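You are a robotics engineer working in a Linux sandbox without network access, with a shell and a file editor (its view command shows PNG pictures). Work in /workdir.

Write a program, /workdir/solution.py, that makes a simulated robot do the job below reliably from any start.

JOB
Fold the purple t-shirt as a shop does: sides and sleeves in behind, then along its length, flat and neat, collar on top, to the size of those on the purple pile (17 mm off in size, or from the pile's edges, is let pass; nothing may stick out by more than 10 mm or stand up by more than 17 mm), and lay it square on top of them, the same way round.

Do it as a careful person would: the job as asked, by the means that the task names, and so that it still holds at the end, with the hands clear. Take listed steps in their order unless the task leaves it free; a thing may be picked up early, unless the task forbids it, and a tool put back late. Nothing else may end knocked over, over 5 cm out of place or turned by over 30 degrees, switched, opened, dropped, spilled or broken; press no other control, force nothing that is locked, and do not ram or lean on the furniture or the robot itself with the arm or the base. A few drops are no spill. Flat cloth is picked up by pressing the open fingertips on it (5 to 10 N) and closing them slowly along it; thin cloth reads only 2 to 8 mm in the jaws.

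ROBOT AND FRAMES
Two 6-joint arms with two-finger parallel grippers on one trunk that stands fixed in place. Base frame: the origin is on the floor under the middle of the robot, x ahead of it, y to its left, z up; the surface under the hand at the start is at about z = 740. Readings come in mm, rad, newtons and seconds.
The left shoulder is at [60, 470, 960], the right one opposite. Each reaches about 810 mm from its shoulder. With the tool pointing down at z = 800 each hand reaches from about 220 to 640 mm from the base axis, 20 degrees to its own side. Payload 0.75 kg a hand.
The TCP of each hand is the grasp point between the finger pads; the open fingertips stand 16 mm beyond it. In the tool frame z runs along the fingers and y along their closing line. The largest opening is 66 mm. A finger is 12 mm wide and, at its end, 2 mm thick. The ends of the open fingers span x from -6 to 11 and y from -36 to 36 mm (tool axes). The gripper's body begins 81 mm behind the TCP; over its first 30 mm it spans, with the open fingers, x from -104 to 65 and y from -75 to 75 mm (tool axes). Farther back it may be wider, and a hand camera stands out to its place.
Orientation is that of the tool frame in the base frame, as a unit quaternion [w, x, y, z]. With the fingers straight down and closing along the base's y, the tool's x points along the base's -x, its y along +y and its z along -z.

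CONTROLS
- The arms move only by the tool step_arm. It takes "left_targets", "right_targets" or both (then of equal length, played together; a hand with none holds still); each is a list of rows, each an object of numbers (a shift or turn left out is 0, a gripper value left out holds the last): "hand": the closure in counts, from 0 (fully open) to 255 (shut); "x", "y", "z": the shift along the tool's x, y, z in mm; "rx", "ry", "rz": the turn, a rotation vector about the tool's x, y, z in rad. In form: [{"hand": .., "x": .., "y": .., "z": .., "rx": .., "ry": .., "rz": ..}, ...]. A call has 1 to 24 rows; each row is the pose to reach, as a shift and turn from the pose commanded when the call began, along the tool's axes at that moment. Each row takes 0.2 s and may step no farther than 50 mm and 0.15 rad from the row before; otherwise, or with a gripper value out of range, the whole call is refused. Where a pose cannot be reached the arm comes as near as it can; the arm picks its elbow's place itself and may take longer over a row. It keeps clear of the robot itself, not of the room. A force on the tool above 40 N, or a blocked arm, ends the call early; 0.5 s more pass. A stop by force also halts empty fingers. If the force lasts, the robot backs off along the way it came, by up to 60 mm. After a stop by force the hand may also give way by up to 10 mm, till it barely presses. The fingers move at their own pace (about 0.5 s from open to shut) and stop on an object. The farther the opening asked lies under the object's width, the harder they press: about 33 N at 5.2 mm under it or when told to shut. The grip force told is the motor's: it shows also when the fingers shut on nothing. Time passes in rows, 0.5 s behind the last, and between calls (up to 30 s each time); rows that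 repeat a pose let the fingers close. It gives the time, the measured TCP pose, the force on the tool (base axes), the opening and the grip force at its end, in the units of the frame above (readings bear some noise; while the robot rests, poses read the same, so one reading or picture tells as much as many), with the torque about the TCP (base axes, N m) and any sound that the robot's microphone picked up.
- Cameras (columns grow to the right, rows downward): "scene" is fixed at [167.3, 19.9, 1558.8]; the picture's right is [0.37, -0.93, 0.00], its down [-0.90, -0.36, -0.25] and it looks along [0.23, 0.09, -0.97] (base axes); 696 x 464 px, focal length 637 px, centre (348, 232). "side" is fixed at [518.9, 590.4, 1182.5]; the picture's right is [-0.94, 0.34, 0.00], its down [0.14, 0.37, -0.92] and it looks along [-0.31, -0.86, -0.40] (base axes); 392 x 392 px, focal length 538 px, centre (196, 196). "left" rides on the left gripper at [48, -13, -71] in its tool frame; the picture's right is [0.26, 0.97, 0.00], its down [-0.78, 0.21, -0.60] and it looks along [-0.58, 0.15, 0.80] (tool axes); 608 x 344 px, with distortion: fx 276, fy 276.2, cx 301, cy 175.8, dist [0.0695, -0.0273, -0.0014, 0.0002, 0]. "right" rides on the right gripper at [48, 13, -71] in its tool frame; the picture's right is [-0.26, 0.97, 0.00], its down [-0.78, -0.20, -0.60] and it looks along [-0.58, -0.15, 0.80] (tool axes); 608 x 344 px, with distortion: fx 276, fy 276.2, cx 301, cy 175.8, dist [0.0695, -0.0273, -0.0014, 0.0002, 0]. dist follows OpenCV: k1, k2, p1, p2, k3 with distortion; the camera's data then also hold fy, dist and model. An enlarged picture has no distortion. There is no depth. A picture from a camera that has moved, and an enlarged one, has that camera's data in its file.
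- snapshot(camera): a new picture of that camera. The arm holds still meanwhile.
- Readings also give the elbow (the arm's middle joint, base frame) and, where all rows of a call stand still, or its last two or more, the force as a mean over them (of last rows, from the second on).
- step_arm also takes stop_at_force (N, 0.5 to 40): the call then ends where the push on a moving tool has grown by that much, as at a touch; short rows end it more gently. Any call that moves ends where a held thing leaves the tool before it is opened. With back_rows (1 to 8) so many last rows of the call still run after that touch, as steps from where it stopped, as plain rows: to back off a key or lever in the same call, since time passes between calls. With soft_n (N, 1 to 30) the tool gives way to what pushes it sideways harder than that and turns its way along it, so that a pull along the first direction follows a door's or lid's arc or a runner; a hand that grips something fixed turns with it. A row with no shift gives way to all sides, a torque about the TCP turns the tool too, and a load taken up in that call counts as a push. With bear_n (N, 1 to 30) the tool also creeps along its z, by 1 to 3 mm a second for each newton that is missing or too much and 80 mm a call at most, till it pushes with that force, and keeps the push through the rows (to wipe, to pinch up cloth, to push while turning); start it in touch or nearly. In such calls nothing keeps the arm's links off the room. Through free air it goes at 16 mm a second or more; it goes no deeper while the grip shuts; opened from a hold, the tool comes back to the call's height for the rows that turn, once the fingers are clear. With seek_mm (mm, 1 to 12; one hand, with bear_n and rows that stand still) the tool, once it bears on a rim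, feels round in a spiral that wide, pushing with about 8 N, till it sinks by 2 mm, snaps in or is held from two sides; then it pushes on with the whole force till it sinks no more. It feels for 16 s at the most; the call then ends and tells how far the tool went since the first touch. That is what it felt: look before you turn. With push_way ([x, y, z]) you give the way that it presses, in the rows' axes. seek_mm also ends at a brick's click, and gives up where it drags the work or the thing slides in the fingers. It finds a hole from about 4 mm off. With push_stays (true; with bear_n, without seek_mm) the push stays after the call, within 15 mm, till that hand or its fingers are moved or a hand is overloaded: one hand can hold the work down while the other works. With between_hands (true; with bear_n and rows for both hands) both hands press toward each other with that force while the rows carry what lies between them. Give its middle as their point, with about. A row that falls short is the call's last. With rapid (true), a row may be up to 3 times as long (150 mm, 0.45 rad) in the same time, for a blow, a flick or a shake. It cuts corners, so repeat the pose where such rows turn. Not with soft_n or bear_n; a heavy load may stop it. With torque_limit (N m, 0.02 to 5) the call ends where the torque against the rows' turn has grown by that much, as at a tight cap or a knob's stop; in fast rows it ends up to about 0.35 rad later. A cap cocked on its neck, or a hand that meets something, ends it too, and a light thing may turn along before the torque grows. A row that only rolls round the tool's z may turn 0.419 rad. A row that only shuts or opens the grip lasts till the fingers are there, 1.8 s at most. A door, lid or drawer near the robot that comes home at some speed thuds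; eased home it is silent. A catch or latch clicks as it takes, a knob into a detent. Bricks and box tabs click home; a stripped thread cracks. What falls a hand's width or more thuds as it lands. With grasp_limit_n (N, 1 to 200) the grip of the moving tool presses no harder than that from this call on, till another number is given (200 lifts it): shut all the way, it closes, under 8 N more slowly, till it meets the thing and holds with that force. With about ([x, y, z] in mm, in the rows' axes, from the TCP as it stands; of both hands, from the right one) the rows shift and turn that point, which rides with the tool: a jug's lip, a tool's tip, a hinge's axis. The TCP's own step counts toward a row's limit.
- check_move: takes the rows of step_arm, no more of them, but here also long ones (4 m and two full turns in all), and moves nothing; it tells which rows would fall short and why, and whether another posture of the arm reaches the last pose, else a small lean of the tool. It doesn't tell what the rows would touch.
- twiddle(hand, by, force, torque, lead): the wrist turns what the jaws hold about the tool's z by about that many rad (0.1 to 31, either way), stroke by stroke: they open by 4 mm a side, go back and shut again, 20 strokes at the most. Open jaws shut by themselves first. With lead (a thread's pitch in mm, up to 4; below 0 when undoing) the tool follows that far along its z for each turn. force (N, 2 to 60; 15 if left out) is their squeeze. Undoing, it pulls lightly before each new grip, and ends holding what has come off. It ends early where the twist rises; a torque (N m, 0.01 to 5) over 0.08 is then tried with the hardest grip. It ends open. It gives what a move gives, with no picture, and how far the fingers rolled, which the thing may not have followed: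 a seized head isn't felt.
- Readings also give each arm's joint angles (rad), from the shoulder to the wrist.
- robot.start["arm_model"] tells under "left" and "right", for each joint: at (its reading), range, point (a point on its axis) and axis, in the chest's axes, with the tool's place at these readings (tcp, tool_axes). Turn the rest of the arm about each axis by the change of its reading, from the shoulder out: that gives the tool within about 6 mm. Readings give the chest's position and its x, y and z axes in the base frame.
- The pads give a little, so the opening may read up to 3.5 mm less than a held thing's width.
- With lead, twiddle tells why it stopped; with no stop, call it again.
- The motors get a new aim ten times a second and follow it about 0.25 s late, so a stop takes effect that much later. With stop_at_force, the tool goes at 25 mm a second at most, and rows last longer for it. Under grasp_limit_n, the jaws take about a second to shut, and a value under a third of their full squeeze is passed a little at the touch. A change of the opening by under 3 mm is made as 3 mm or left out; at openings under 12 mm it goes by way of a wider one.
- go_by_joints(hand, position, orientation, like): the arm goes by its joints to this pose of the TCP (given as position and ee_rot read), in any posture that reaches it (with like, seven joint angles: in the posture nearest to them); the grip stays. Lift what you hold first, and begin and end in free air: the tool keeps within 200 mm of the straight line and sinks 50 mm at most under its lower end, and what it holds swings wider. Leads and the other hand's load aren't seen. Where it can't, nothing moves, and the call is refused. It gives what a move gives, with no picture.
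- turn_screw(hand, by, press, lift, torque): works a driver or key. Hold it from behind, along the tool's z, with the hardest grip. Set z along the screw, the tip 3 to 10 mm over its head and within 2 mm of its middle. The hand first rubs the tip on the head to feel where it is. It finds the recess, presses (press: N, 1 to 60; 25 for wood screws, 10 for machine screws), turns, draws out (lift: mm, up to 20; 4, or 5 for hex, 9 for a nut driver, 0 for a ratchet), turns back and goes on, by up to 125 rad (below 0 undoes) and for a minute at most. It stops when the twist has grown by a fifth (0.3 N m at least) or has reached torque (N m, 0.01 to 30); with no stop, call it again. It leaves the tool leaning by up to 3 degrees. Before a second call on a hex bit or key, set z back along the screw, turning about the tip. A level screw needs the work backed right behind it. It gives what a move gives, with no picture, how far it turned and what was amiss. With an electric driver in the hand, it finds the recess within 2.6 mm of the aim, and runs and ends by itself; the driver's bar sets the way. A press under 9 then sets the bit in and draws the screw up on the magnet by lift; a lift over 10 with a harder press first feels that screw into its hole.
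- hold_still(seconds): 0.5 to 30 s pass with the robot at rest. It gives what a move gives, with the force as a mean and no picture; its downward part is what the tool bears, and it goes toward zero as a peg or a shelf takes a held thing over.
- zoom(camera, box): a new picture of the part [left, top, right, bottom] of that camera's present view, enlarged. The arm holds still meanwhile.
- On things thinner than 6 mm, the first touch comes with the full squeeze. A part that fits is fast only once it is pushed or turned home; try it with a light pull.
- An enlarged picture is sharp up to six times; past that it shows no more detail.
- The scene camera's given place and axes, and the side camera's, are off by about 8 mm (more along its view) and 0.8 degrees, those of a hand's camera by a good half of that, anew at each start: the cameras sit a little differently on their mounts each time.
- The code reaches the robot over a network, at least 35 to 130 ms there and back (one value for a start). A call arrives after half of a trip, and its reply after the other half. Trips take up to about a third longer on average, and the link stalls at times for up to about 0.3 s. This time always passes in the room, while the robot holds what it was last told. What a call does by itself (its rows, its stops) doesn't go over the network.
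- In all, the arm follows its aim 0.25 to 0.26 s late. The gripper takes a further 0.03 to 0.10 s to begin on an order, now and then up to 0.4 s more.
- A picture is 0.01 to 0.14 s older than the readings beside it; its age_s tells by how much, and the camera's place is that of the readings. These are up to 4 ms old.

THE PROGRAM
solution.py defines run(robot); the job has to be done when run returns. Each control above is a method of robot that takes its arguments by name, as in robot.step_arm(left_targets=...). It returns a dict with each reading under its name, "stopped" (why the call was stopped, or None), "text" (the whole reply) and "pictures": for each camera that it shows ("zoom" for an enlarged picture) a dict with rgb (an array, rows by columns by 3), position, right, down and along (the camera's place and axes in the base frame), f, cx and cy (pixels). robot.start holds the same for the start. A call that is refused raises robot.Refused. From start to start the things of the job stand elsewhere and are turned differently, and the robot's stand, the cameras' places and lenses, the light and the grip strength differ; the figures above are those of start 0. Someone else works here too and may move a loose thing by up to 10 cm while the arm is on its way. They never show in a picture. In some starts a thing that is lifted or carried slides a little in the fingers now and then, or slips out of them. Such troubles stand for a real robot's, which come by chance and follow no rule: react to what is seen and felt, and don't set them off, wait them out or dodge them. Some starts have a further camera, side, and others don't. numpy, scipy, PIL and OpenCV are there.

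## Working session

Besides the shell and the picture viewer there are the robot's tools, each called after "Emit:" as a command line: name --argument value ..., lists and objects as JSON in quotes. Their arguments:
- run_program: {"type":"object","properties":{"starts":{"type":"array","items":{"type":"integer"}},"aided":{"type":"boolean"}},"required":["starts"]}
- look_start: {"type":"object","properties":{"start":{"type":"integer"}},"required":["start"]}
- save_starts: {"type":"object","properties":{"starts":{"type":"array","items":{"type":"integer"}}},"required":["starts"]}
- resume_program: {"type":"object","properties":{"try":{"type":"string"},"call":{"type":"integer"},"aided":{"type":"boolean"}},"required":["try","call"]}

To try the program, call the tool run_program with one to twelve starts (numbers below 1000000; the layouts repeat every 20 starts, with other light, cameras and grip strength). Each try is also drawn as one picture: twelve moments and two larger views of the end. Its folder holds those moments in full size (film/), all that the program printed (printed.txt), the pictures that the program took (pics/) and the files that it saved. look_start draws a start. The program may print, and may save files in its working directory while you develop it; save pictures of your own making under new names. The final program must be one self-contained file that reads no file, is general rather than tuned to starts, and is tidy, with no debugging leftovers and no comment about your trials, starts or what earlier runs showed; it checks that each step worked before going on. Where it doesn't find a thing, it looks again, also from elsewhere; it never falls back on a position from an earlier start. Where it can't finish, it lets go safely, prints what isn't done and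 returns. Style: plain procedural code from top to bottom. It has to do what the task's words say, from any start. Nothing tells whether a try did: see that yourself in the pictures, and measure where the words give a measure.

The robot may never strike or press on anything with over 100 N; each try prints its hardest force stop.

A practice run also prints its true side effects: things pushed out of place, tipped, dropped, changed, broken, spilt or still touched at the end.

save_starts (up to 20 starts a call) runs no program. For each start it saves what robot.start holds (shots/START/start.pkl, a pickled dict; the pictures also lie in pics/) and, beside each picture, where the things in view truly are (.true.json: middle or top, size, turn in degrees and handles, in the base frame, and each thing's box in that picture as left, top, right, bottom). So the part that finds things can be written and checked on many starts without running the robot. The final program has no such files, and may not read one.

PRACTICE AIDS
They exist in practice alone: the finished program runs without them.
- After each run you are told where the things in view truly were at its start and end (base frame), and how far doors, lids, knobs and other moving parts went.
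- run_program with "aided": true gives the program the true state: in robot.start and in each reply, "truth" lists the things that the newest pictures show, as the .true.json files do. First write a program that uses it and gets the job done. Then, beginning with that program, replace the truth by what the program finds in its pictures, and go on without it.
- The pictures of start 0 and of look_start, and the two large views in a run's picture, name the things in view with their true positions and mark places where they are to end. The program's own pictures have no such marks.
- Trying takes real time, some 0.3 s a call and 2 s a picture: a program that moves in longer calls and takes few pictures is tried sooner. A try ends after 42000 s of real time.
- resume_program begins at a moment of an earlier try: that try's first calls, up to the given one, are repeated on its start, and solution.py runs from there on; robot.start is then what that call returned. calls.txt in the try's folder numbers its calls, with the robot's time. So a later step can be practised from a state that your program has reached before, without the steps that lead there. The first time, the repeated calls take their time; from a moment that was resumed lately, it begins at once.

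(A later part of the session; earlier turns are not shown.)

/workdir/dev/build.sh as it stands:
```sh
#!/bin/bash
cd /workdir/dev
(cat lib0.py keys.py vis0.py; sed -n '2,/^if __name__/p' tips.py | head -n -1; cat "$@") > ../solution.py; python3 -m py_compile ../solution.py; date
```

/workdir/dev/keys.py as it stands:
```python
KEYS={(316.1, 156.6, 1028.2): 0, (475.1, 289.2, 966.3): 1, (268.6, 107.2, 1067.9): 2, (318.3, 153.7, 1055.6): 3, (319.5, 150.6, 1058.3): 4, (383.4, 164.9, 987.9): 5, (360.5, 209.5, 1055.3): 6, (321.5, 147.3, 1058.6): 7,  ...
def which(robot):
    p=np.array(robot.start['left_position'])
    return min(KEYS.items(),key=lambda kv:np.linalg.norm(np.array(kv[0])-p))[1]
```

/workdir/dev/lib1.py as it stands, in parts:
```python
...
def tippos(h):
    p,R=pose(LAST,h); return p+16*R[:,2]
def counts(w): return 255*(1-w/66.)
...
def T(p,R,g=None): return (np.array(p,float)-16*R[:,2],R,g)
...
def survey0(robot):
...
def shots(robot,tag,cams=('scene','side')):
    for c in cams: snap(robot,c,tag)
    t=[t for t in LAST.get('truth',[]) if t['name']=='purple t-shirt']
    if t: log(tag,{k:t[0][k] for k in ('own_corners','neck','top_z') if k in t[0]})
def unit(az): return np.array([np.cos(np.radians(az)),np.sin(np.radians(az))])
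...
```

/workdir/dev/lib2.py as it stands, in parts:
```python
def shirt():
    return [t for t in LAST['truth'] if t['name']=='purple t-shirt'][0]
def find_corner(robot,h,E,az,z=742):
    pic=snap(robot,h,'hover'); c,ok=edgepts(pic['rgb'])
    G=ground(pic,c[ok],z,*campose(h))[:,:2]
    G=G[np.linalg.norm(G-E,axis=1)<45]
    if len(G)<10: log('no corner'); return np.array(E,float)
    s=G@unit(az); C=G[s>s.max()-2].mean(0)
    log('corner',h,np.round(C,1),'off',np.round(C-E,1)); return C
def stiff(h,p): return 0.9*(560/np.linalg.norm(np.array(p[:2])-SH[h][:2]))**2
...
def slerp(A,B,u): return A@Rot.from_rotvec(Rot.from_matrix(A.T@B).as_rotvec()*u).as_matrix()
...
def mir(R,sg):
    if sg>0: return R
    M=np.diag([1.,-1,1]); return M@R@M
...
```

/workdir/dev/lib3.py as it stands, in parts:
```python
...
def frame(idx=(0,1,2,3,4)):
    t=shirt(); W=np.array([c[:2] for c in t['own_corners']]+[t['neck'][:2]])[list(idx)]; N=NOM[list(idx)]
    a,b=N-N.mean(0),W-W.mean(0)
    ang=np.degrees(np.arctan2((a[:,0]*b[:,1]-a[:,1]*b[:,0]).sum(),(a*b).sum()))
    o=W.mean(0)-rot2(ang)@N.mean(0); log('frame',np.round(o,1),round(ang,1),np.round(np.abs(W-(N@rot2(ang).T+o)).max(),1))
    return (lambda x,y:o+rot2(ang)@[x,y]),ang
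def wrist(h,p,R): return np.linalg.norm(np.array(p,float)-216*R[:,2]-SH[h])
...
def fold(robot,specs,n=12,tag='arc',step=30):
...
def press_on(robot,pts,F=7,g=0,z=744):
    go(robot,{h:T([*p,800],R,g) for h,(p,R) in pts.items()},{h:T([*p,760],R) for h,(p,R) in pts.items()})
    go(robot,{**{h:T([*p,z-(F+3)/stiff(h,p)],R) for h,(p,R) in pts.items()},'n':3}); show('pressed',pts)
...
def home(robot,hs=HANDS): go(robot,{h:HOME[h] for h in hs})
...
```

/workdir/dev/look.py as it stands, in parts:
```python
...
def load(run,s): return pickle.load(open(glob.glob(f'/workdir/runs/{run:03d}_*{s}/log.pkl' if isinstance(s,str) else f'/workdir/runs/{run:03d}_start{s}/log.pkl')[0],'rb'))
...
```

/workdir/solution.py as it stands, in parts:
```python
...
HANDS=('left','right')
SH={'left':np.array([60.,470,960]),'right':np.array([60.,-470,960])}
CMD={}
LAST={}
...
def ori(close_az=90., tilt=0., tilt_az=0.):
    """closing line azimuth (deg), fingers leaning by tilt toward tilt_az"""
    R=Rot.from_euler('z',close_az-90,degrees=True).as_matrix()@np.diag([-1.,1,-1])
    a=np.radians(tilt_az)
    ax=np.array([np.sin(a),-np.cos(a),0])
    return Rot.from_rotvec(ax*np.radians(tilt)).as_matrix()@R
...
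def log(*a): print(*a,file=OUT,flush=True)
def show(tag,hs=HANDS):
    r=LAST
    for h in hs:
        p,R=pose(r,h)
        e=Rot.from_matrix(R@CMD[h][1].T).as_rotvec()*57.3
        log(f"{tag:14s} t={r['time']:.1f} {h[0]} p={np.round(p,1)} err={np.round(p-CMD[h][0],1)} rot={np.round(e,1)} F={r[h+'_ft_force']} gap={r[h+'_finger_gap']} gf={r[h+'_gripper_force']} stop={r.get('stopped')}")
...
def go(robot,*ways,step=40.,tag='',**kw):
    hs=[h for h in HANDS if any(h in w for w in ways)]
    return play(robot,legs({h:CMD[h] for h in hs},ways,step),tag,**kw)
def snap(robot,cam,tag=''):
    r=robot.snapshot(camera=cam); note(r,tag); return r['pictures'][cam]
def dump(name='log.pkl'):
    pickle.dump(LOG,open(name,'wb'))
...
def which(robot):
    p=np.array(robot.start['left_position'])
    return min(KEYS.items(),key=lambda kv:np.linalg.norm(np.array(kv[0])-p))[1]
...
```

View /workdir/pics/m.png

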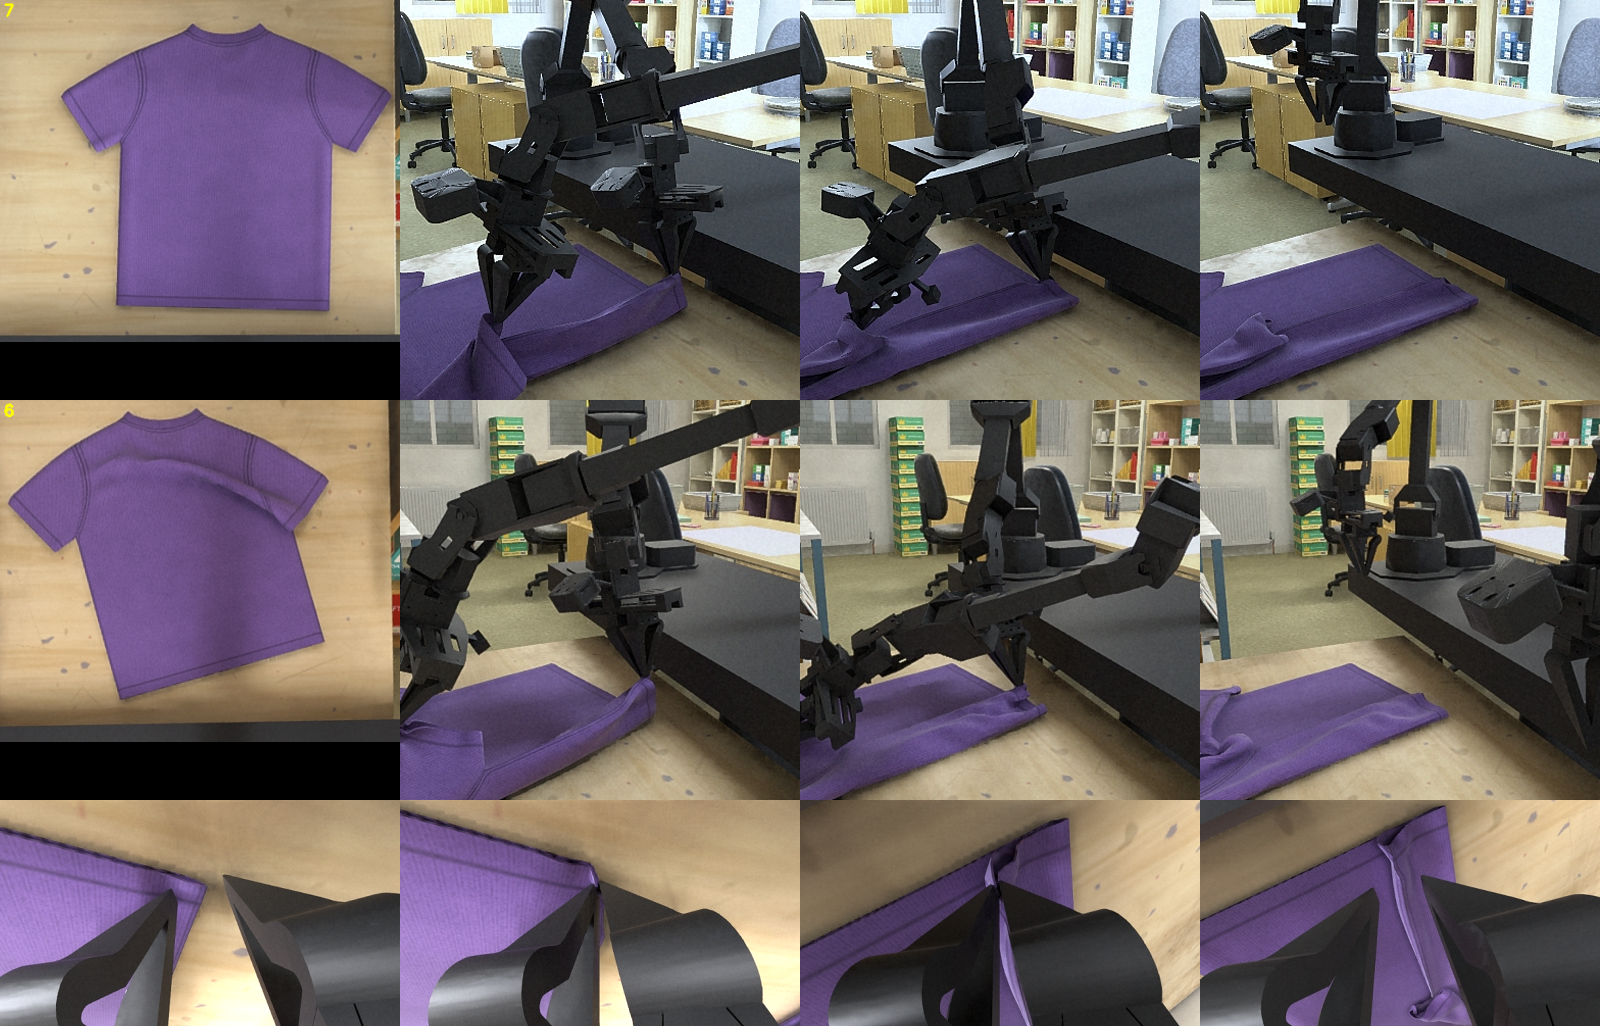

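```bash
cd /workdir/dev
cat > dry.py <<'E'
import sys,pickle,numpy as np,os,copy
from scipy.spatial.transform import Rotation as Rot
from scipy.optimize import least_squares
class Fake:
    class Refused(Exception): pass
    def __init__(s,n):
        s.start=pickle.load(open(f'/workdir/shots/{n}/start.pkl','rb')); s.t=0; s.calls=0
        import json,glob
        s.start['truth']=json.load(open(glob.glob(f'/workdir/shots/{n}/pics/*scene*.true.json')[0]))['things']
        s.q={h:np.array(s.start[h+'_joint angles']) for h in ('left','right')}
        s.P={h:(np.array(s.start[h+'_position']),Rot.from_quat(np.roll(s.start[h+'_ee_rot'],-1)).as_matrix()) for h in s.q}
        s.g={h:0 for h in s.q}; s.dry=True
    def fk(s,h,q):
        m=s.start['arm_model'][h]; p=np.array(m['tcp'],float); R=np.array(m['tool_axes']).T
        for j in range(6,-1,-1):
            if j==2: continue
            a=np.array(m['axis'][j]); Q=Rot.from_rotvec(a/np.linalg.norm(a)*(q[j]-m['at'][j])).as_matrix(); c=np.array(m['point'][j])
            p=c+Q@(p-c); R=Q@R
        return p+[0,0,960],R
    def ik(s,h,p,R):
        lim=np.array(s.start['arm_model'][h]['range']); lim[2]=[-1e-3,1e-3]
        def f(q):
            a,B=s.fk(h,q); return np.r_[a-p,200*Rot.from_matrix(B@R.T).as_rotvec(),0.3*(q-s.q[h])]
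        r=least_squares(f,np.clip(s.q[h],lim[:,0]+1e-6,lim[:,1]-1e-6),bounds=lim.T,xtol=1e-5,ftol=1e-5)
        s.q[h]=r.x; return np.linalg.norm(r.fun[:6]),np.delete(np.minimum(r.x-lim[:,0],lim[:,1]-r.x),2).min()
    def read(s):
        r={'time':s.t,'stopped':None,'text':'','truth':s.start['truth']}
        for h,(p,R) in s.P.items():
            p=p.copy(); p[2]=max(p[2],741-16*R[2,2])
            r.update({h+'_position':list(p),h+'_ee_rot':list(np.roll(Rot.from_matrix(R).as_quat(),1)),h+'_ft_force':[0,0,10 if p[2]<760 else 0],h+'_finger_gap':max(2.5,66*(1-s.g[h]/255)),h+'_gripper_force':20,h+'_joint angles':list(s.q[h])})
        return r
    def step_arm(s,left_targets=None,right_targets=None,**k):
        s.calls+=1; import traceback; who='>'.join(f.name for f in traceback.extract_stack()[2:-3])
        for h,rows in (('left',left_targets),('right',right_targets)):
            if not rows: continue
            p0,R0=s.P[h]; worst=[0,9,0,9,999]; pp,Rp=p0,R0
            for w in rows:
                p=p0+R0@[w['x'],w['y'],w['z']]; R=R0@Rot.from_rotvec([w['rx'],w['ry'],w['rz']]).as_matrix(); s.g[h]=w['hand']
                if np.linalg.norm(p-pp)>50 or Rot.from_matrix(Rp.T@R).magnitude()>0.15: print('  ROW TOO LONG',who,h)
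                pp,Rp=p,R
                e,m=s.ik(h,p,R); d=np.linalg.norm(p-200*R[:,2]-[60,470 if h=='left' else -470,960])
                pz=p.copy(); pz[2]=max(p[2],741-16*R[2,2])
                B=pz+np.array([[58,25,-65],[58,-25,-65],[22,75,-81],[22,-75,-81],[-22,75,-81],[-22,-75,-81],[-104,22,-95],[-104,-22,-95]])@R.T
                slab=np.maximum(B[:,0]-180,B[:,2]-833).min()
                worst=[max(worst[0],e),min(worst[1],m),max(worst[2],d),min(worst[3],abs(s.q[h][5])),min(worst[4],slab,B[:,2].min()-742)]
            s.P[h]=(p,R)
            if worst[0]>3 or worst[1]<0.04 or worst[2]>577 or worst[3]<0.25 or worst[4]<2: print(f'  call {s.calls} {who} {h} to {np.round(p+16*R[:,2])} err {worst[0]:.0f} jmargin {worst[1]:.2f} wrist {worst[2]:.0f} q6 {worst[3]:.2f} clear {worst[4]:.0f} q {np.round(s.q[h],1)}')
        s.t+=0.5+0.2*len(left_targets or right_targets); return s.read()
    def snapshot(s,camera): return {'pictures':{camera:s.start['pictures'].get(camera,s.start['pictures']['scene'])},'truth':s.start['truth']}
    def check_move(s,**k): return {'text':'dry'}
if __name__=='__main__':
    os.makedirs('/tmp/dry',exist_ok=True); os.chdir('/tmp/dry')
    for n in sys.argv[1:]:
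        g={}; exec(compile(open('/workdir/solution.py').read(),'sol','exec'),g); g['DRY']=True
        f=Fake(int(n)); print('start',n); g['run'](f); print(' time',round(f.t),'calls',f.calls)
E
cat > lib4.py <<'E'
DRY=False
EXP={'o':np.array([0,19.7])}
def frame2(idx):
    if DRY: o=EXP['o'].copy(); return (lambda x,y:o+[x,y]),0.
    W,a=frame(idx); EXP['o']=W(431,0)-[431,0]; return W,a
def lean(h,p,close_az,tilt_az=None,t0=0,lim=571):
    """least tilt toward tilt_az that reaches fingertip point p"""
    d=np.array(p[:2])-SH[h][:2]
    if tilt_az is None: tilt_az=np.degrees(np.arctan2(d[1],d[0]))
    for t in range(t0,50):
        R=ori(close_az,t,tilt_az)
        if wrist(h,p,R)<lim: break
    return R
def caz(az):
    return (az+0)%180
def slide(robot,h,p,d):
    az=caz(np.degrees(np.arctan2(d[1],d[0]))); p=np.array(p); q=p+d
    rad=np.degrees(np.arctan2(*(q-SH[h][:2])[::-1])); 
    far=max((p,q),key=lambda a:np.linalg.norm(a-SH[h][:2]))
    if np.linalg.norm(far-SH[h][:2])>565: az=caz(rad+90)
    R=lean(h,[*far,735],az,rad)
    press_on(robot,{h:(p,R)},F=5)
    u=d/np.linalg.norm(d); t0=tippos(h)[:2]
    go(robot,{h:(CMD[h][0]+np.r_[d+u*9,0],)},step=22); show('slid',[h]); log('moved',np.round(tippos(h)[:2]-t0),'wanted',np.round(d))
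    go(robot,{h:(CMD[h][0]+np.r_[-u*9,30],)},{h:(CMD[h][0]+np.r_[-u*20,90],)}); EXP['o']=EXP['o']+d
def cmeasure(robot,h,s):
    if DRY: return np.zeros(2)
    return find_corner(robot,h,s['C'],s['caz'],s.get('zc',742))-s['C']
def pinch3(robot,specs):
    for h,s in specs.items():
        s['E']=np.array(s['E'],float); s['c']=s['E']+unit(s['az'])*(s['w']/2-s['d']); s.setdefault('C',s['E']); s.setdefault('caz',s['az'])
    zh={h:s.get('zh',768) for h,s in specs.items()}
    go(robot,{h:T([*s['c'],max(815,min(860,tippos(h)[2]))],s['R'],0) for h,s in specs.items()},{h:T([*s['c'],zh[h]],s['R']) for h,s in specs.items()})
    for h,s in specs.items():
        s['off']=s.get('measure',cmeasure)(robot,h,s); s['c']=s['c']+s['off']
    go(robot,{**{h:T([*s['c'],zh[h]-12],s['R'],counts(s['w'])) for h,s in specs.items()},'n':3}); show('hover',specs)
    w={}
    for h,s in specs.items():
        e=s['c']-tippos(h)[:2]; p=CMD[h][0]+np.r_[e,0]; p[2]=741-s.get('F',11)/stiff(h,p)-16*s['R'][2,2]+s.get('dz',0); w[h]=(p,)
    go(robot,{**w,'n':3}); show('press',specs)
    w={h:(CMD[h][0]-[0,0,(10-LAST[h+'_ft_force'][2])/stiff(h,CMD[h][0])],) for h in specs if LAST[h+'_ft_force'][2]<7}
    if w: go(robot,w); show('press2',w)
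    for h in specs: snap(robot,h,'press')
    go(robot,{**{h:(CMD[h][0]-np.r_[unit(s['az'])*(s['w']/2-2),0],None,255) for h,s in specs.items()},'n':3},{'n':1}); show('closed',specs)
    for h,s in specs.items():
        snap(robot,h,'closed'); s['p0']=tippos(h)[:2]
def let_go(robot,specs):
    w1={};w2={}
    for h,s in specs.items():
        d=s['dir']; p=CMD[h][0]+16*CMD[h][1][:,2]; R=CMD[h][1]
        w1[h]=T(p+np.r_[d*s.get('in',6),3],R,counts(s.get('wr',24))); q=p+np.r_[d*s.get('out',14),65]
        for k in range(30):
            if wrist(h,q,R)<574: break
            q[:2]+=(SH[h][:2]-q[:2])/np.linalg.norm(SH[h][:2]-q[:2])
        w2[h]=T(q,R)
    go(robot,{**w1,'n':2},{**w2,'n':3}); show('released',specs); shots(robot,'released',('scene','side',*specs))
def side(robot,sg,idx,cuff=0,d=18,yc=38,hh=0.75,half=91,hold=0):
    own,cross=HANDS if sg>0 else HANDS[::-1]; M=np.array([1,sg])
    W,ang=frame2(idx); dl=np.array([228,88*sg])-W(200,166.5*sg)
    if sg*dl[1]<-8 or dl[0]>8:
        u=dl/np.linalg.norm(dl); first=len(idx)==5
        slide(robot,cross,W(435,0)+u*(135 if first else 55),dl); home(robot); shots(robot,'slid'); W,ang=frame2(idx)
    a=sg*ang; oc=shirt()['own_corners']
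    hem=dict(E=W(200,166.5*sg),az=sg*(118+a),caz=sg*(135+a),d=18,w=28,R=mir(ori(118+a),sg),h=0.85)
    if not DRY: hem['E']=np.array(oc[1 if sg>0 else 0][:2])
    c=np.array([546,252.])+cuff*np.array([-90,-50])/103; az=105 if cuff else 75
    sl=dict(E=W(*(c*M)),C=W(546,252*sg),caz=sg*(75+a),az=sg*(az+a),d=d,w=d+10,h=hh,z1=754)
    if not DRY: e=np.array(oc[2 if sg>0 else 3][:2])-sl['C']; sl['E']=sl['E']+e; sl['C']=sl['C']+e
    sl['R']=mir(lean('left',[*(sl['E']*M),730],az+a,az+a-90),sg)
    sp={cross:hem,own:sl}; pinch3(robot,sp)
    mh=np.array([200,166.5])-unit(118)*16; ms=c-unit(az)*(d-2); o=np.array([28.,yc])
    for h,s,m in ((cross,hem,mh),(own,sl,ms)):
        s['q0']=(o+m)*M+s['off']*0.7; s['p1']=(o+[m[0],2*half-m[1]])*M+s['off']*0.7; s['dir']=np.array([0,-sg])
    hem['Rq']=mir(lean('right',[*(hem['q0']*M),750],108,82),sg); sl['Rq']=mir(lean('left',[*(sl['q0']*M),750],az,az-90),sg)
    hem['R1']=mir(lean('right',[*(hem['p1']*M),750],82,88,t0=25),sg); sl['R1']=mir(lean('left',[*(sl['p1']*M),754],75 if cuff else 85,-32,t0=15),sg)
    go(robot,{h:T([*s['p0'],750],s['R']) for h,s in sp.items()},{h:T([*s['q0'],750],s['Rq']) for h,s in sp.items()},step=28); show('dragged'); shots(robot,'dragged')
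    for s in sp.values(): s['p0']=s['q0']; s['R']=s['Rq']
    EXP['o']=o*M; fold(robot,sp)
    if hold:
        go(robot,{h:(CMD[h][0]-[0,0,9+7/stiff(h,CMD[h][0])],) for h in sp},{h:(CMD[h][0]+[0,sg*(hold+9),-9-7/stiff(h,CMD[h][0])],) for h in sp},{h:(CMD[h][0]+[0,sg*hold,0],) for h in sp},step=15); show('held'); EXP['o']=EXP['o']+[0,sg*hold]
    let_go(robot,sp); home(robot); shots(robot,'side%d'%sg)
E
cat > e6.py <<'E'
def length(robot,kind,H=170,d=22,half=93):
    if DRY: c=EXP['o']+[200,0]; neck=c+[434,0]
    else:
        t=shirt(); neck=np.array(t['neck'][:2]); c=np.mean([q[:2] for q in t['own_corners'][:2]],0)
    dl=np.array([255+434,0])-neck; u=dl/np.linalg.norm(dl)
    slide(robot,'right',neck-[200,0]+u*60,dl); home(robot); shots(robot,'slid')
    if DRY: c=EXP['o']+[200,0]; neck=c+[434,0]
    else:
        t=shirt(); neck=np.array(t['neck'][:2]); c=np.mean([q[:2] for q in t['own_corners'][:2]],0)
    sp={}
    for h,sg in (('left',1),('right',-1)):
        C=np.array([neck[0]-434,c[1]+sg*half])
        if kind==1: s=dict(E=C-[0,22*sg],az=180,R=mir(ori(180,14,-90),sg),R1=mir(ori(180,25,-75),sg))
        else: s=dict(E=C,az=sg*145,R=mir(ori(145,10,235),sg),R1=mir(ori(190,25,-75),sg))
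        s.update(C=C,caz=sg*135,zc=746,d=d+(6 if kind==2 else 0),zh=780,dz=2,dir=np.array([1,0.]),out=22); s['w']=s['d']+10; sp[h]=s
    pinch3(robot,sp)
    x0=np.mean([s['p0'][0] for s in sp.values()])
    go(robot,{h:T([*s['p0'],760],s['R']) for h,s in sp.items()},{h:T([*s['p0'],742+H],slerp(s['R'],s['R1'],0.4)) for h,s in sp.items()},step=28); show('up'); shots(robot,'up',('scene','side','left'))
    nx=neck[0]-90 if DRY else shirt()['neck'][0]; ins=(d-2) if kind==1 else (d+4)*0.82
    x1=nx+6-ins; ways=[]
    for k in range(1,9):
        a=np.pi/2*k/8; w={}
        for h,s in sp.items():
            p=[x0+(x1-x0)*np.sin(a)**1.3+s['p0'][0]-x0,s['p0'][1],768+(H-26)*np.cos(a)**0.9]
            R1=mir(lean('left',[x1+30,abs(s['p0'][1]),768],180 if kind==1 else 190,-60,t0=20),1 if h=='left' else -1)
            w[h]=T(p,slerp(slerp(s['R'],s['R1'],0.4),R1,min(1,k/6)))
        ways.append(w)
    go(robot,*ways[:4],step=28); shots(robot,'Lmid'); go(robot,*ways[4:],step=28); show('laid'); shots(robot,'laid',('scene','side','left','right'))
    for s in sp.values(): s['wr']=30
    let_go(robot,sp); home(robot); shots(robot,'end')
def run(robot):
    v=which(robot); survey0(robot); shots(robot,'start',('scene',))
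    cuff,d,yc,hold,hh,kind,H={0:(0,18,38,0,.75,1,170),1:(0,14,72,0,.75,2,170),6:(30,14,38,40,.75,1,140),7:(50,14,38,0,.75,2,140),16:(30,18,72,0,.75,1,200),3:(0,14,55,23,.75,2,200),9:(50,18,72,0,.75,1,170),10:(0,18,72,0,.88,2,170)}[v]
    try:
        side(robot,-1,(0,1,2,3,4),cuff,d,yc,hh,hold=hold)
        side(robot,1,(1,2,4),cuff,d,45,hh)
        length(robot,kind,H)
    finally: dump()
E
./build.sh lib1.py lib2.py lib3.py lib4.py e6.py; timeout 500 python3 dry.py 0 1 6
```

```text
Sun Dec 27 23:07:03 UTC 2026
start 0
  call 9 side>pinch3 left to [230. -84. 768.] err 0 jmargin 0.18 wrist 591 q6 1.13 clear 16 q [ 1.3  1.  -0.   0.8  0.   1.3  0.8]
  call 9 side>pinch3 right to [ 573. -170.  768.] err 0 jmargin 0.23 wrist 580 q6 1.10 clear 99 q [ 0.5  1.   0.   0.9 -0.   1.1  0.3]
  call 10 side>pinch3 left to [230. -84. 756.] err 0 jmargin 0.16 wrist 580 q6 1.30 clear 4 q [1.3 1.1 0.  0.8 0.  1.3 0.8]
  call 11 side>pinch3 left to [230. -84. 728.] err 0 jmargin 0.11 wrist 580 q6 1.25 clear -11 q [ 1.3  1.1 -0.   0.8  0.   1.2  0.8]
  call 12 side>pinch3 left to [236. -74. 728.] err 0 jmargin 0.12 wrist 577 q6 1.20 clear -11 q [1.3 1.1 0.  0.9 0.  1.2 0.8]
  call 13 side left to [ 236. -190.  750.] err 0 jmargin 0.14 wrist 572 q6 0.63 clear -13 q [1.3 1.1 0.  0.9 0.1 0.6 0.9]
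  call 14 side>fold left to [ 236. -129.  801.] err 0 jmargin 0.16 wrist 569 q6 0.62 clear -9 q [ 1.3  0.8 -0.   1.2  0.2  0.6  1. ]
  call 15 side>fold left to [236. -68. 752.] err 0 jmargin 0.44 wrist 519 q6 0.48 clear -7 q [1.2 0.7 0.  1.5 0.3 0.5 1.1]
  call 16 side>let_go left to [236. -54. 817.] err 0 jmargin 0.48 wrist 476 q6 0.47 clear -7 q [1.2 0.6 0.  1.6 0.3 0.6 1.1]
  call 23 side>pinch3 left to [573. 170. 768.] err 0 jmargin 0.23 wrist 580 q6 1.11 clear 99 q [ 0.5  1.   0.   0.9 -0.   1.1  0.3]
  call 23 side>pinch3 right to [230.  84. 768.] err 0 jmargin 0.18 wrist 591 q6 1.12 clear 16 q [1.3 1.  0.  0.8 0.  1.3 0.8]
  call 24 side>pinch3 right to [230.  84. 756.] err 0 jmargin 0.16 wrist 580 q6 1.30 clear 4 q [1.3 1.1 0.  0.8 0.  1.3 0.8]
  call 25 side>pinch3 right to [230.  84. 728.] err 0 jmargin 0.11 wrist 580 q6 1.25 clear -11 q [1.3 1.1 0.  0.8 0.  1.2 0.8]
  call 26 side>pinch3 right to [236.  74. 728.] err 0 jmargin 0.12 wrist 577 q6 1.20 clear -11 q [1.3 1.1 0.  0.9 0.  1.2 0.8]
  call 27 side right to [236. 197. 750.] err 0 jmargin 0.14 wrist 572 q6 0.55 clear -14 q [1.3 1.1 0.  0.9 0.2 0.6 0.9]
  call 28 side>fold right to [236. 136. 801.] err 0 jmargin 0.16 wrist 566 q6 0.56 clear -11 q [1.3 0.8 0.  1.2 0.2 0.6 1. ]
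  call 29 side>fold right to [236.  75. 752.] err 0 jmargin 0.43 wrist 521 q6 0.50 clear -7 q [1.2 0.8 0.  1.5 0.3 0.5 1.1]
  call 30 side>let_go right to [236.  61. 817.] err 0 jmargin 0.47 wrist 482 q6 0.49 clear -7 q [1.2 0.6 0.  1.5 0.3 0.6 1.2]
 time 82 calls 45
start 1
  call 9 side>pinch3 left to [230. -84. 768.] err 0 jmargin 0.18 wrist 591 q6 1.13 clear 16 q [ 1.3  1.  -0.   0.8  0.   1.3  0.8]
  call 9 side>pinch3 right to [ 573. -172.  768.] err 0 jmargin 0.23 wrist 580 q6 1.10 clear 99 q [ 0.5  1.  -0.   0.9 -0.   1.1  0.3]
  call 10 side>pinch3 left to [230. -84. 756.] err 0 jmargin 0.16 wrist 580 q6 1.30 clear 4 q [ 1.3  1.1 -0.   0.8  0.   1.3  0.8]
  call 11 side>pinch3 left to [230. -84. 728.] err 0 jmargin 0.11 wrist 580 q6 1.25 clear -11 q [ 1.3  1.1 -0.   0.8  0.   1.2  0.8]
  call 12 side>pinch3 left to [236. -74. 728.] err 0 jmargin 0.12 wrist 577 q6 1.20 clear -11 q [1.3 1.1 0.  0.9 0.  1.2 0.8]
  call 13 side left to [ 236. -224.  750.] err 0 jmargin 0.09 wrist 572 q6 0.38 clear -15 q [1.3 1.1 0.  0.9 0.3 0.4 0.8]
  call 14 side>fold left to [ 236. -163.  801.] err 0 jmargin 0.11 wrist 568 q6 0.38 clear -15 q [1.3 0.9 0.  1.2 0.2 0.5 1.1]
  call 15 side>fold left to [ 236. -102.  752.] err 0 jmargin 0.38 wrist 533 q6 0.55 clear -7 q [1.2 0.8 0.  1.3 0.2 0.6 1.2]
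  call 16 side>let_go left to [236. -88. 817.] err 0 jmargin 0.40 wrist 508 q6 0.56 clear -7 q [1.2 0.7 0.  1.4 0.2 0.7 1.2]
  call 18 side>pinch3 left to [573. 178. 768.] err 0 jmargin 0.23 wrist 580 q6 1.12 clear 100 q [ 0.5  1.   0.   0.9 -0.   1.2  0.3]
  call 18 side>pinch3 right to [230.  91. 768.] err 0 jmargin 0.14 wrist 597 q6 1.13 clear 16 q [ 1.3  1.1 -0.   0.7  0.   1.4  0.8]
  call 19 side>pinch3 right to [230.  91. 756.] err 0 jmargin 0.12 wrist 586 q6 1.33 clear 4 q [ 1.3  1.1 -0.   0.7  0.   1.3  0.8]
  call 20 side>pinch3 right to [230.  91. 728.] err 0 jmargin 0.07 wrist 586 q6 1.29 clear -11 q [ 1.3  1.2 -0.   0.7  0.   1.3  0.8]
  call 21 side>pinch3 right to [236.  80. 728.] err 0 jmargin 0.09 wrist 584 q6 1.23 clear -11 q [ 1.3  1.1 -0.   0.8  0.   1.2  0.8]
  call 22 side right to [236. 197. 750.] err 0 jmargin 0.14 wrist 578 q6 0.55 clear -14 q [ 1.3  1.1 -0.   0.9  0.2  0.6  0.9]
  call 23 side>fold right to [236. 136. 801.] err 0 jmargin 0.16 wrist 566 q6 0.56 clear -11 q [ 1.3  0.8 -0.   1.2  0.2  0.6  1. ]
  call 24 side>fold right to [236.  75. 752.] err 0 jmargin 0.43 wrist 521 q6 0.50 clear -7 q [ 1.2  0.8 -0.   1.5  0.3  0.5  1.1]
  call 25 side>let_go right to [236.  61. 817.] err 0 jmargin 0.47 wrist 482 q6 0.49 clear -7 q [ 1.2  0.6 -0.   1.5  0.3  0.6  1.2]
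 time 74 calls 40
start 6
  call 9 side>pinch3 left to [230. -84. 768.] err 0 jmargin 0.18 wrist 591 q6 1.13 clear 16 q [ 1.3  1.  -0.   0.8  0.   1.3  0.8]
  call 9 side>pinch3 right to [ 548. -157.  768.] err 0 jmargin 0.23 wrist 582 q6 1.12 clear 103 q [ 0.6  1.  -0.   0.9 -0.1  1.2  0.9]
  call 10 side>pinch3 left to [230. -84. 756.] err 0 jmargin 0.16 wrist 580 q6 1.30 clear 4 q [ 1.3  1.1 -0.   0.8  0.   1.3  0.8]
  call 11 side>pinch3 left to [230. -84. 728.] err 0 jmargin 0.11 wrist 580 q6 1.25 clear -11 q [ 1.3  1.1 -0.   0.8  0.   1.2  0.8]
  call 12 side>pinch3 left to [236. -74. 728.] err 0 jmargin 0.12 wrist 577 q6 1.20 clear -11 q [ 1.3  1.1 -0.   0.9  0.   1.2  0.8]
  call 12 side>pinch3 right to [ 551. -147.  728.] err 0 jmargin 0.12 wrist 578 q6 1.16 clear 76 q [ 0.6  1.1 -0.   0.8 -0.1  1.2  0.9]
  call 13 side left to [ 236. -190.  750.] err 0 jmargin 0.14 wrist 572 q6 0.63 clear -13 q [ 1.3  1.1 -0.   0.9  0.1  0.6  0.9]
  call 13 side right to [ 551. -264.  750.] err 0 jmargin 0.16 wrist 578 q6 1.08 clear 85 q [ 0.4  0.9 -0.   1.2  0.   1.1  0.7]
  call 14 side>fold left to [ 236. -129.  801.] err 0 jmargin 0.16 wrist 569 q6 0.62 clear -9 q [ 1.3  0.8 -0.   1.2  0.2  0.6  1. ]
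  call 15 side>fold left to [236. -68. 752.] err 0 jmargin 0.44 wrist 519 q6 0.48 clear -7 q [1.2 0.7 0.  1.5 0.3 0.5 1.1]
  call 16 side left to [ 236. -108.  752.] err 0 jmargin 0.31 wrist 525 q6 0.45 clear -7 q [1.2 0.9 0.  1.3 0.2 0.6 1.2]
  call 17 side>let_go left to [236. -94. 817.] err 0 jmargin 0.38 wrist 513 q6 0.57 clear -7 q [1.2 0.7 0.  1.4 0.2 0.7 1.2]
  call 19 side>pinch3 left to [548. 158. 768.] err 0 jmargin 0.22 wrist 584 q6 1.13 clear 104 q [ 0.6  1.   0.   0.9 -0.   1.2  0.9]
  call 19 side>pinch3 right to [230.  85. 768.] err 0 jmargin 0.17 wrist 592 q6 1.13 clear 16 q [1.3 1.  0.  0.8 0.  1.3 0.8]
  call 20 side>pinch3 right to [230.  85. 756.] err 0 jmargin 0.15 wrist 581 q6 1.30 clear 4 q [1.3 1.1 0.  0.8 0.  1.3 0.8]
  call 21 side>pinch3 right to [230.  85. 728.] err 0 jmargin 0.10 wrist 581 q6 1.25 clear -11 q [1.3 1.1 0.  0.8 0.  1.3 0.8]
  call 22 side>pinch3 left to [551. 148. 728.] err 0 jmargin 0.11 wrist 580 q6 1.18 clear 77 q [ 0.6  1.1  0.   0.8 -0.   1.2  0.9]
  call 22 side>pinch3 right to [236.  74. 728.] err 0 jmargin 0.12 wrist 578 q6 1.20 clear -11 q [1.3 1.1 0.  0.9 0.  1.2 0.8]
  call 23 side left to [551. 271. 750.] err 0 jmargin 0.15 wrist 580 q6 1.07 clear 86 q [0.4 0.9 0.  1.2 0.  1.1 0.6]
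  call 23 side right to [236. 197. 750.] err 0 jmargin 0.14 wrist 572 q6 0.56 clear -14 q [1.3 1.1 0.  0.9 0.2 0.6 0.9]
  call 24 side>fold right to [236. 136. 801.] err 0 jmargin 0.16 wrist 566 q6 0.56 clear -11 q [1.3 0.8 0.  1.2 0.2 0.6 1. ]
  call 25 side>fold right to [236.  75. 752.] err 0 jmargin 0.43 wrist 521 q6 0.50 clear -7 q [1.2 0.8 0.  1.5 0.3 0.5 1.1]
  call 26 side>let_go right to [236.  61. 817.] err 0 jmargin 0.47 wrist 482 q6 0.49 clear -7 q [ 1.2  0.6 -0.   1.5  0.3  0.6  1.2]
 time 75 calls 41
```

```bash
cd /workdir/dev; sed -i 's/max(815,min(860,tippos(h)\[2\]))/815/; s/np.array(\[228,88\*sg\])/np.array([234,85*sg])/; s/o=np.array(\[28.,yc\])/o=np.array([34.,yc])/; s/750\],108,82)/750],92,86)/' lib4.py; sed -i 's/\[58,25,-65\],\[58,-25,-65\]/[60,(-3 if h=="left" else 3),-65],[60,(-23 if h=="left" else 23),-65]/; s/worst\[4\]<2/worst[4]<-3/; s/worst\[2\]>577/worst[2]>582/; s/ q {np.round(s.q\[h\],1)}//' dry.py; ./build.sh lib1.py lib2.py lib3.py lib4.py e6.py; timeout 500 python3 dry.py 0 7 10
```

```text
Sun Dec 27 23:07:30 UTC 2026
start 0
  call 9 side>pinch3 left to [236. -81. 768.] err 0 jmargin 0.18 wrist 583 q6 1.07 clear 16
  call 11 side>pinch3 left to [236. -81. 728.] err 0 jmargin 0.11 wrist 579 q6 1.24 clear -8
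  call 12 side>pinch3 left to [242. -71. 728.] err 0 jmargin 0.13 wrist 576 q6 1.20 clear -6
  call 23 side>pinch3 right to [236.  81. 768.] err 0 jmargin 0.18 wrist 583 q6 1.08 clear 16
  call 25 side>pinch3 right to [236.  81. 728.] err 0 jmargin 0.11 wrist 579 q6 1.24 clear -8
  call 26 side>pinch3 right to [242.  71. 728.] err 0 jmargin 0.13 wrist 576 q6 1.20 clear -6
 time 83 calls 45
start 7
  call 9 side>pinch3 left to [236. -81. 768.] err 0 jmargin 0.18 wrist 583 q6 1.07 clear 16
  call 11 side>pinch3 left to [236. -81. 728.] err 0 jmargin 0.11 wrist 579 q6 1.24 clear -8
  call 12 side>pinch3 left to [242. -71. 728.] err 0 jmargin 0.13 wrist 576 q6 1.20 clear -6
  call 23 side>pinch3 right to [236.  81. 768.] err 0 jmargin 0.18 wrist 583 q6 1.08 clear 16
  call 25 side>pinch3 right to [236.  81. 728.] err 0 jmargin 0.11 wrist 579 q6 1.24 clear -8
  call 26 side>pinch3 right to [242.  71. 728.] err 0 jmargin 0.13 wrist 576 q6 1.20 clear -6
 time 80 calls 45
start 10
  call 9 side>pinch3 left to [236. -81. 768.] err 0 jmargin 0.18 wrist 583 q6 1.07 clear 16
  call 11 side>pinch3 left to [236. -81. 728.] err 0 jmargin 0.11 wrist 579 q6 1.24 clear -8
  call 12 side>pinch3 left to [242. -71. 728.] err 0 jmargin 0.13 wrist 576 q6 1.20 clear -6
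  call 13 side left to [ 242. -224.  750.] err 0 jmargin 0.09 wrist 571 q6 0.36 clear -4
  call 14 side>fold left to [ 242. -163.  801.] err 0 jmargin 0.11 wrist 567 q6 0.37 clear -4
  call 23 side>pinch3 right to [236.  81. 768.] err 0 jmargin 0.18 wrist 583 q6 1.08 clear 16
  call 25 side>pinch3 right to [236.  81. 728.] err 0 jmargin 0.11 wrist 579 q6 1.24 clear -8
  call 26 side>pinch3 right to [242.  71. 728.] err 0 jmargin 0.13 wrist 576 q6 1.20 clear -6
 time 82 calls 45
```

Emit:
run_program --starts '[0,1,6,7,16,3,9,10]' --aided true

```text
start 0: the program ran to its end; ended at 97 s after 123 calls; force stops 0; side effects: none; picture: runs/008_start0/film.png
truly, at the start (base frame, mm): purple t-shirt middle [431.0, 20.0, 742.0], its own corners (two of the hem, then the upper outer ends) [[200.0, -147.0, 742.0], [200.0, 186.0, 742.0], [546.0, 272.0, 743.0], [546.0, -232.0, 743.0]], the middle of its top edge [634.0, 20.0, 742.0], 100% lying open; folded purple t-shirt middle [380.0, 494.0, 771.0], turned -59.0 degrees; folded purple t-shirt middle [392.0, 489.0, 750.0], turned -62.0 degrees
truly, at the end (base frame, mm): purple t-shirt middle [458.0, -76.0, 744.0], its own corners (two of the hem, then the upper outer ends) [[207.0, -165.0, 755.0], [276.0, 114.0, 742.0], [614.0, 123.0, 742.0], [540.0, -79.0, 760.0]], the middle of its top edge [648.0, -142.0, 742.0], 83% lying open; folded purple t-shirt middle [380.0, 494.0, 771.0], turned -59.0 degrees; folded purple t-shirt middle [392.0, 489.0, 750.0], turned -62.0 degrees; confetti tube middle [570.0, -474.0, 845.0], turned -95.0 degrees

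start 1: the program ran to its end; ended at 93 s after 120 calls; force stops 0; side effects: none; picture: runs/008_start1/film.png
truly, at the start (base frame, mm): purple t-shirt middle [431.0, 20.0, 742.0], its own corners (two of the hem, then the upper outer ends) [[200.0, -147.0, 742.0], [200.0, 186.0, 742.0], [546.0, 272.0, 743.0], [546.0, -232.0, 743.0]], the middle of its top edge [634.0, 20.0, 742.0], 100% lying open; folded purple t-shirt middle [449.0, 488.0, 771.0], turned -88.0 degrees; folded purple t-shirt middle [460.0, 482.0, 750.0], turned -90.0 degrees
truly, at the end (base frame, mm): purple t-shirt middle [517.0, -4.0, 751.0], its own corners (two of the hem, then the upper outer ends) [[645.0, -87.0, 750.0], [632.0, 61.0, 745.0], [538.0, -48.0, 756.0], [518.0, 26.0, 750.0]], the middle of its top edge [621.0, 2.0, 742.0], 30% lying open; folded purple t-shirt middle [449.0, 488.0, 771.0], turned -88.0 degrees; folded purple t-shirt middle [460.0, 482.0, 750.0], turned -90.0 degrees; confetti tube middle [570.0, -474.0, 845.0], turned -95.0 degrees
STOPPED  stopped in row 9 (left hand): the held thing left the tool; the commanded pose is now the measured one

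start 6: the program ran to its end; ended at 101 s after 123 calls; force stops 0; side effects: none; picture: runs/008_start6/film.png
truly, at the start (base frame, mm): purple t-shirt middle [431.0, 20.0, 742.0], its own corners (two of the hem, then the upper outer ends) [[200.0, -147.0, 742.0], [200.0, 186.0, 742.0], [546.0, 272.0, 743.0], [546.0, -232.0, 743.0]], the middle of its top edge [634.0, 20.0, 742.0], 100% lying open; folded purple t-shirt middle [321.0, 401.0, 771.0], turned -94.0 degrees; folded purple t-shirt middle [331.0, 388.0, 750.0], turned -97.0 degrees; confetti tube middle [570.0, -474.0, 845.0], turned -95.0 degrees
truly, at the end (base frame, mm): purple t-shirt middle [460.0, -54.0, 744.0], its own corners (two of the hem, then the upper outer ends) [[223.0, -145.0, 748.0], [253.0, 109.0, 742.0], [591.0, 160.0, 742.0], [551.0, -43.0, 757.0]], the middle of its top edge [657.0, -98.0, 742.0], 82% lying open; folded purple t-shirt middle [321.0, 401.0, 771.0], turned -94.0 degrees; folded purple t-shirt middle [331.0, 388.0, 750.0], turned -97.0 degrees; confetti tube middle [570.0, -474.0, 845.0], turned -95.0 degrees; confetti tube middle [575.0, -557.0, 845.0], turned -88.0 degrees

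start 7: the program ran to its end; ended at 89 s after 120 calls; force stops 0; side effects: none; picture: runs/008_start7/film.png
truly, at the start (base frame, mm): purple t-shirt middle [431.0, 20.0, 742.0], its own corners (two of the hem, then the upper outer ends) [[200.0, -147.0, 742.0], [200.0, 186.0, 742.0], [546.0, 272.0, 743.0], [546.0, -232.0, 743.0]], the middle of its top edge [634.0, 20.0, 742.0], 100% lying open; confetti tube middle [570.0, -474.0, 845.0], turned -95.0 degrees; folded purple t-shirt middle [378.0, 486.0, 771.0], turned -71.0 degrees
truly, at the end (base frame, mm): purple t-shirt middle [536.0, 16.0, 754.0], its own corners (two of the hem, then the upper outer ends) [[636.0, -39.0, 770.0], [649.0, 151.0, 748.0], [558.0, 30.0, 767.0], [508.0, -2.0, 757.0]], the middle of its top edge [647.0, 1.0, 742.0], 31% lying open; folded purple t-shirt middle [378.0, 486.0, 771.0], turned -71.0 degrees; folded purple t-shirt middle [391.0, 485.0, 750.0], turned -73.0 degrees; confetti tube middle [570.0, -474.0, 845.0], turned -95.0 degrees; confetti tube middle [575.0, -557.0, 845.0], turned -88.0 degrees
STOPPED arc stopped in row 7 (right hand): the held thing left the tool; the commanded pose is now the measured one

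start 16: the program ran to its end; ended at 96 s after 121 calls; force stops 0; side effects: none; picture: runs/008_start16/film.png
truly, at the start (base frame, mm): purple t-shirt middle [431.0, 20.0, 742.0], its own corners (two of the hem, then the upper outer ends) [[200.0, -147.0, 742.0], [200.0, 186.0, 742.0], [546.0, 272.0, 743.0], [546.0, -232.0, 743.0]], the middle of its top edge [634.0, 20.0, 742.0], 100% lying open; folded purple t-shirt middle [376.0, 406.0, 771.0], turned -72.0 degrees; folded purple t-shirt middle [389.0, 406.0, 750.0], turned -75.0 degrees
truly, at the end (base frame, mm): purple t-shirt middle [484.0, -18.0, 752.0], its own corners (two of the hem, then the upper outer ends) [[602.0, -126.0, 755.0], [601.0, 92.0, 755.0], [480.0, -54.0, 769.0], [489.0, 3.0, 747.0]], the middle of its top edge [591.0, -18.0, 742.0], 33% lying open; folded purple t-shirt middle [376.0, 406.0, 771.0], turned -72.0 degrees; folded purple t-shirt middle [389.0, 406.0, 750.0], turned -75.0 degrees; confetti tube middle [570.0, -474.0, 845.0], turned -95.0 degrees

start 3: the program ran to its end; ended at 92 s after 121 calls; force stops 2, the hardest at 40 N; side effects: none; picture: runs/008_start3/film.png
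truly, at the start (base frame, mm): purple t-shirt middle [431.0, 20.0, 742.0], its own corners (two of the hem, then the upper outer ends) [[200.0, -147.0, 742.0], [200.0, 186.0, 742.0], [546.0, 272.0, 743.0], [546.0, -232.0, 743.0]], the middle of its top edge [634.0, 20.0, 742.0], 100% lying open; folded purple t-shirt middle [357.0, 418.0, 771.0], turned -108.0 degrees; confetti tube middle [570.0, -474.0, 845.0], turned -95.0 degrees; folded purple t-shirt middle [363.0, 409.0, 750.0], turned -111.0 degrees
truly, at the end (base frame, mm): purple t-shirt middle [486.0, -3.0, 752.0], its own corners (two of the hem, then the upper outer ends) [[600.0, -99.0, 772.0], [600.0, 58.0, 758.0], [502.0, -69.0, 755.0], [477.0, 23.0, 753.0]], the middle of its top edge [596.0, 0.0, 742.0], 31% lying open; folded purple t-shirt middle [357.0, 418.0, 771.0], turned -108.0 degrees; folded purple t-shirt middle [363.0, 409.0, 750.0], turned -111.0 degrees; confetti tube middle [570.0, -474.0, 845.0], turned -95.0 degrees; confetti tube middle [575.0, -557.0, 845.0], turned -88.0 degrees
STOPPED  stopped in row 6 (left hand): the force on the tool passed its limit at 40 N (the readings are from after the stop); the commanded pose is now the measured one
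STOPPED arc stopped in row 3 (left hand): the force on the tool passed its limit at 40 N (the readings are from after the stop); the commanded pose is now the measured one

start 9: the program ran to its end; ended at 100 s after 120 calls; force stops 0; side effects: none; picture: runs/008_start9/film.png
truly, at the start (base frame, mm): purple t-shirt middle [431.0, 20.0, 742.0], its own corners (two of the hem, then the upper outer ends) [[200.0, -147.0, 742.0], [200.0, 186.0, 742.0], [546.0, 272.0, 743.0], [546.0, -232.0, 743.0]], the middle of its top edge [634.0, 20.0, 742.0], 100% lying open; folded purple t-shirt middle [361.0, 522.0, 771.0], turned -75.0 degrees; folded purple t-shirt middle [374.0, 524.0, 750.0], turned -77.0 degrees; confetti tube middle [570.0, -474.0, 845.0], turned -95.0 degrees
truly, at the end (base frame, mm): purple t-shirt middle [507.0, 1.0, 754.0], its own corners (two of the hem, then the upper outer ends) [[620.0, -99.0, 763.0], [619.0, 44.0, 746.0], [510.0, 19.0, 775.0], [482.0, 27.0, 760.0]], the middle of its top edge [617.0, 4.0, 742.0], 28% lying open; folded purple t-shirt middle [361.0, 522.0, 771.0], turned -75.0 degrees; folded purple t-shirt middle [374.0, 524.0, 750.0], turned -77.0 degrees; confetti tube middle [570.0, -474.0, 845.0], turned -95.0 degrees
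STOPPED  stopped in row 4 (left hand): the held thing left the tool; the commanded pose is now the measured one

start 10: the program ran to its end; ended at 96 s after 120 calls; force stops 0; side effects: none; picture: runs/008_start10/film.png
truly, at the start (base frame, mm): purple t-shirt middle [431.0, 20.0, 742.0], its own corners (two of the hem, then the upper outer ends) [[200.0, -147.0, 742.0], [200.0, 186.0, 742.0], [546.0, 272.0, 743.0], [546.0, -232.0, 743.0]], the middle of its top edge [634.0, 20.0, 742.0], 100% lying open; folded purple t-shirt middle [385.0, 513.0, 771.0], turned -82.0 degrees; folded purple t-shirt middle [399.0, 512.0, 750.0], turned -85.0 degrees; bubble tub middle [568.0, -467.0, 1172.0], turned -89.0 degrees
truly, at the end (base frame, mm): purple t-shirt middle [524.0, -1.0, 753.0], its own corners (two of the hem, then the upper outer ends) [[641.0, -129.0, 750.0], [624.0, 22.0, 744.0], [537.0, -45.0, 762.0], [540.0, 24.0, 750.0]], the middle of its top edge [630.0, 10.0, 742.0], 29% lying open; folded purple t-shirt middle [385.0, 513.0, 771.0], turned -82.0 degrees; folded purple t-shirt middle [399.0, 512.0, 750.0], turned -85.0 degrees; confetti tube middle [570.0, -474.0, 845.0], turned -95.0 degrees; bubble tub middle [568.0, -467.0, 1172.0], turned -89.0 degrees; confetti tube middle [575.0, -557.0, 845.0], turned -88.0 degrees
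STOPPED  stopped in row 8 (left hand): the held thing left the tool; the commanded pose is now the measured one
```

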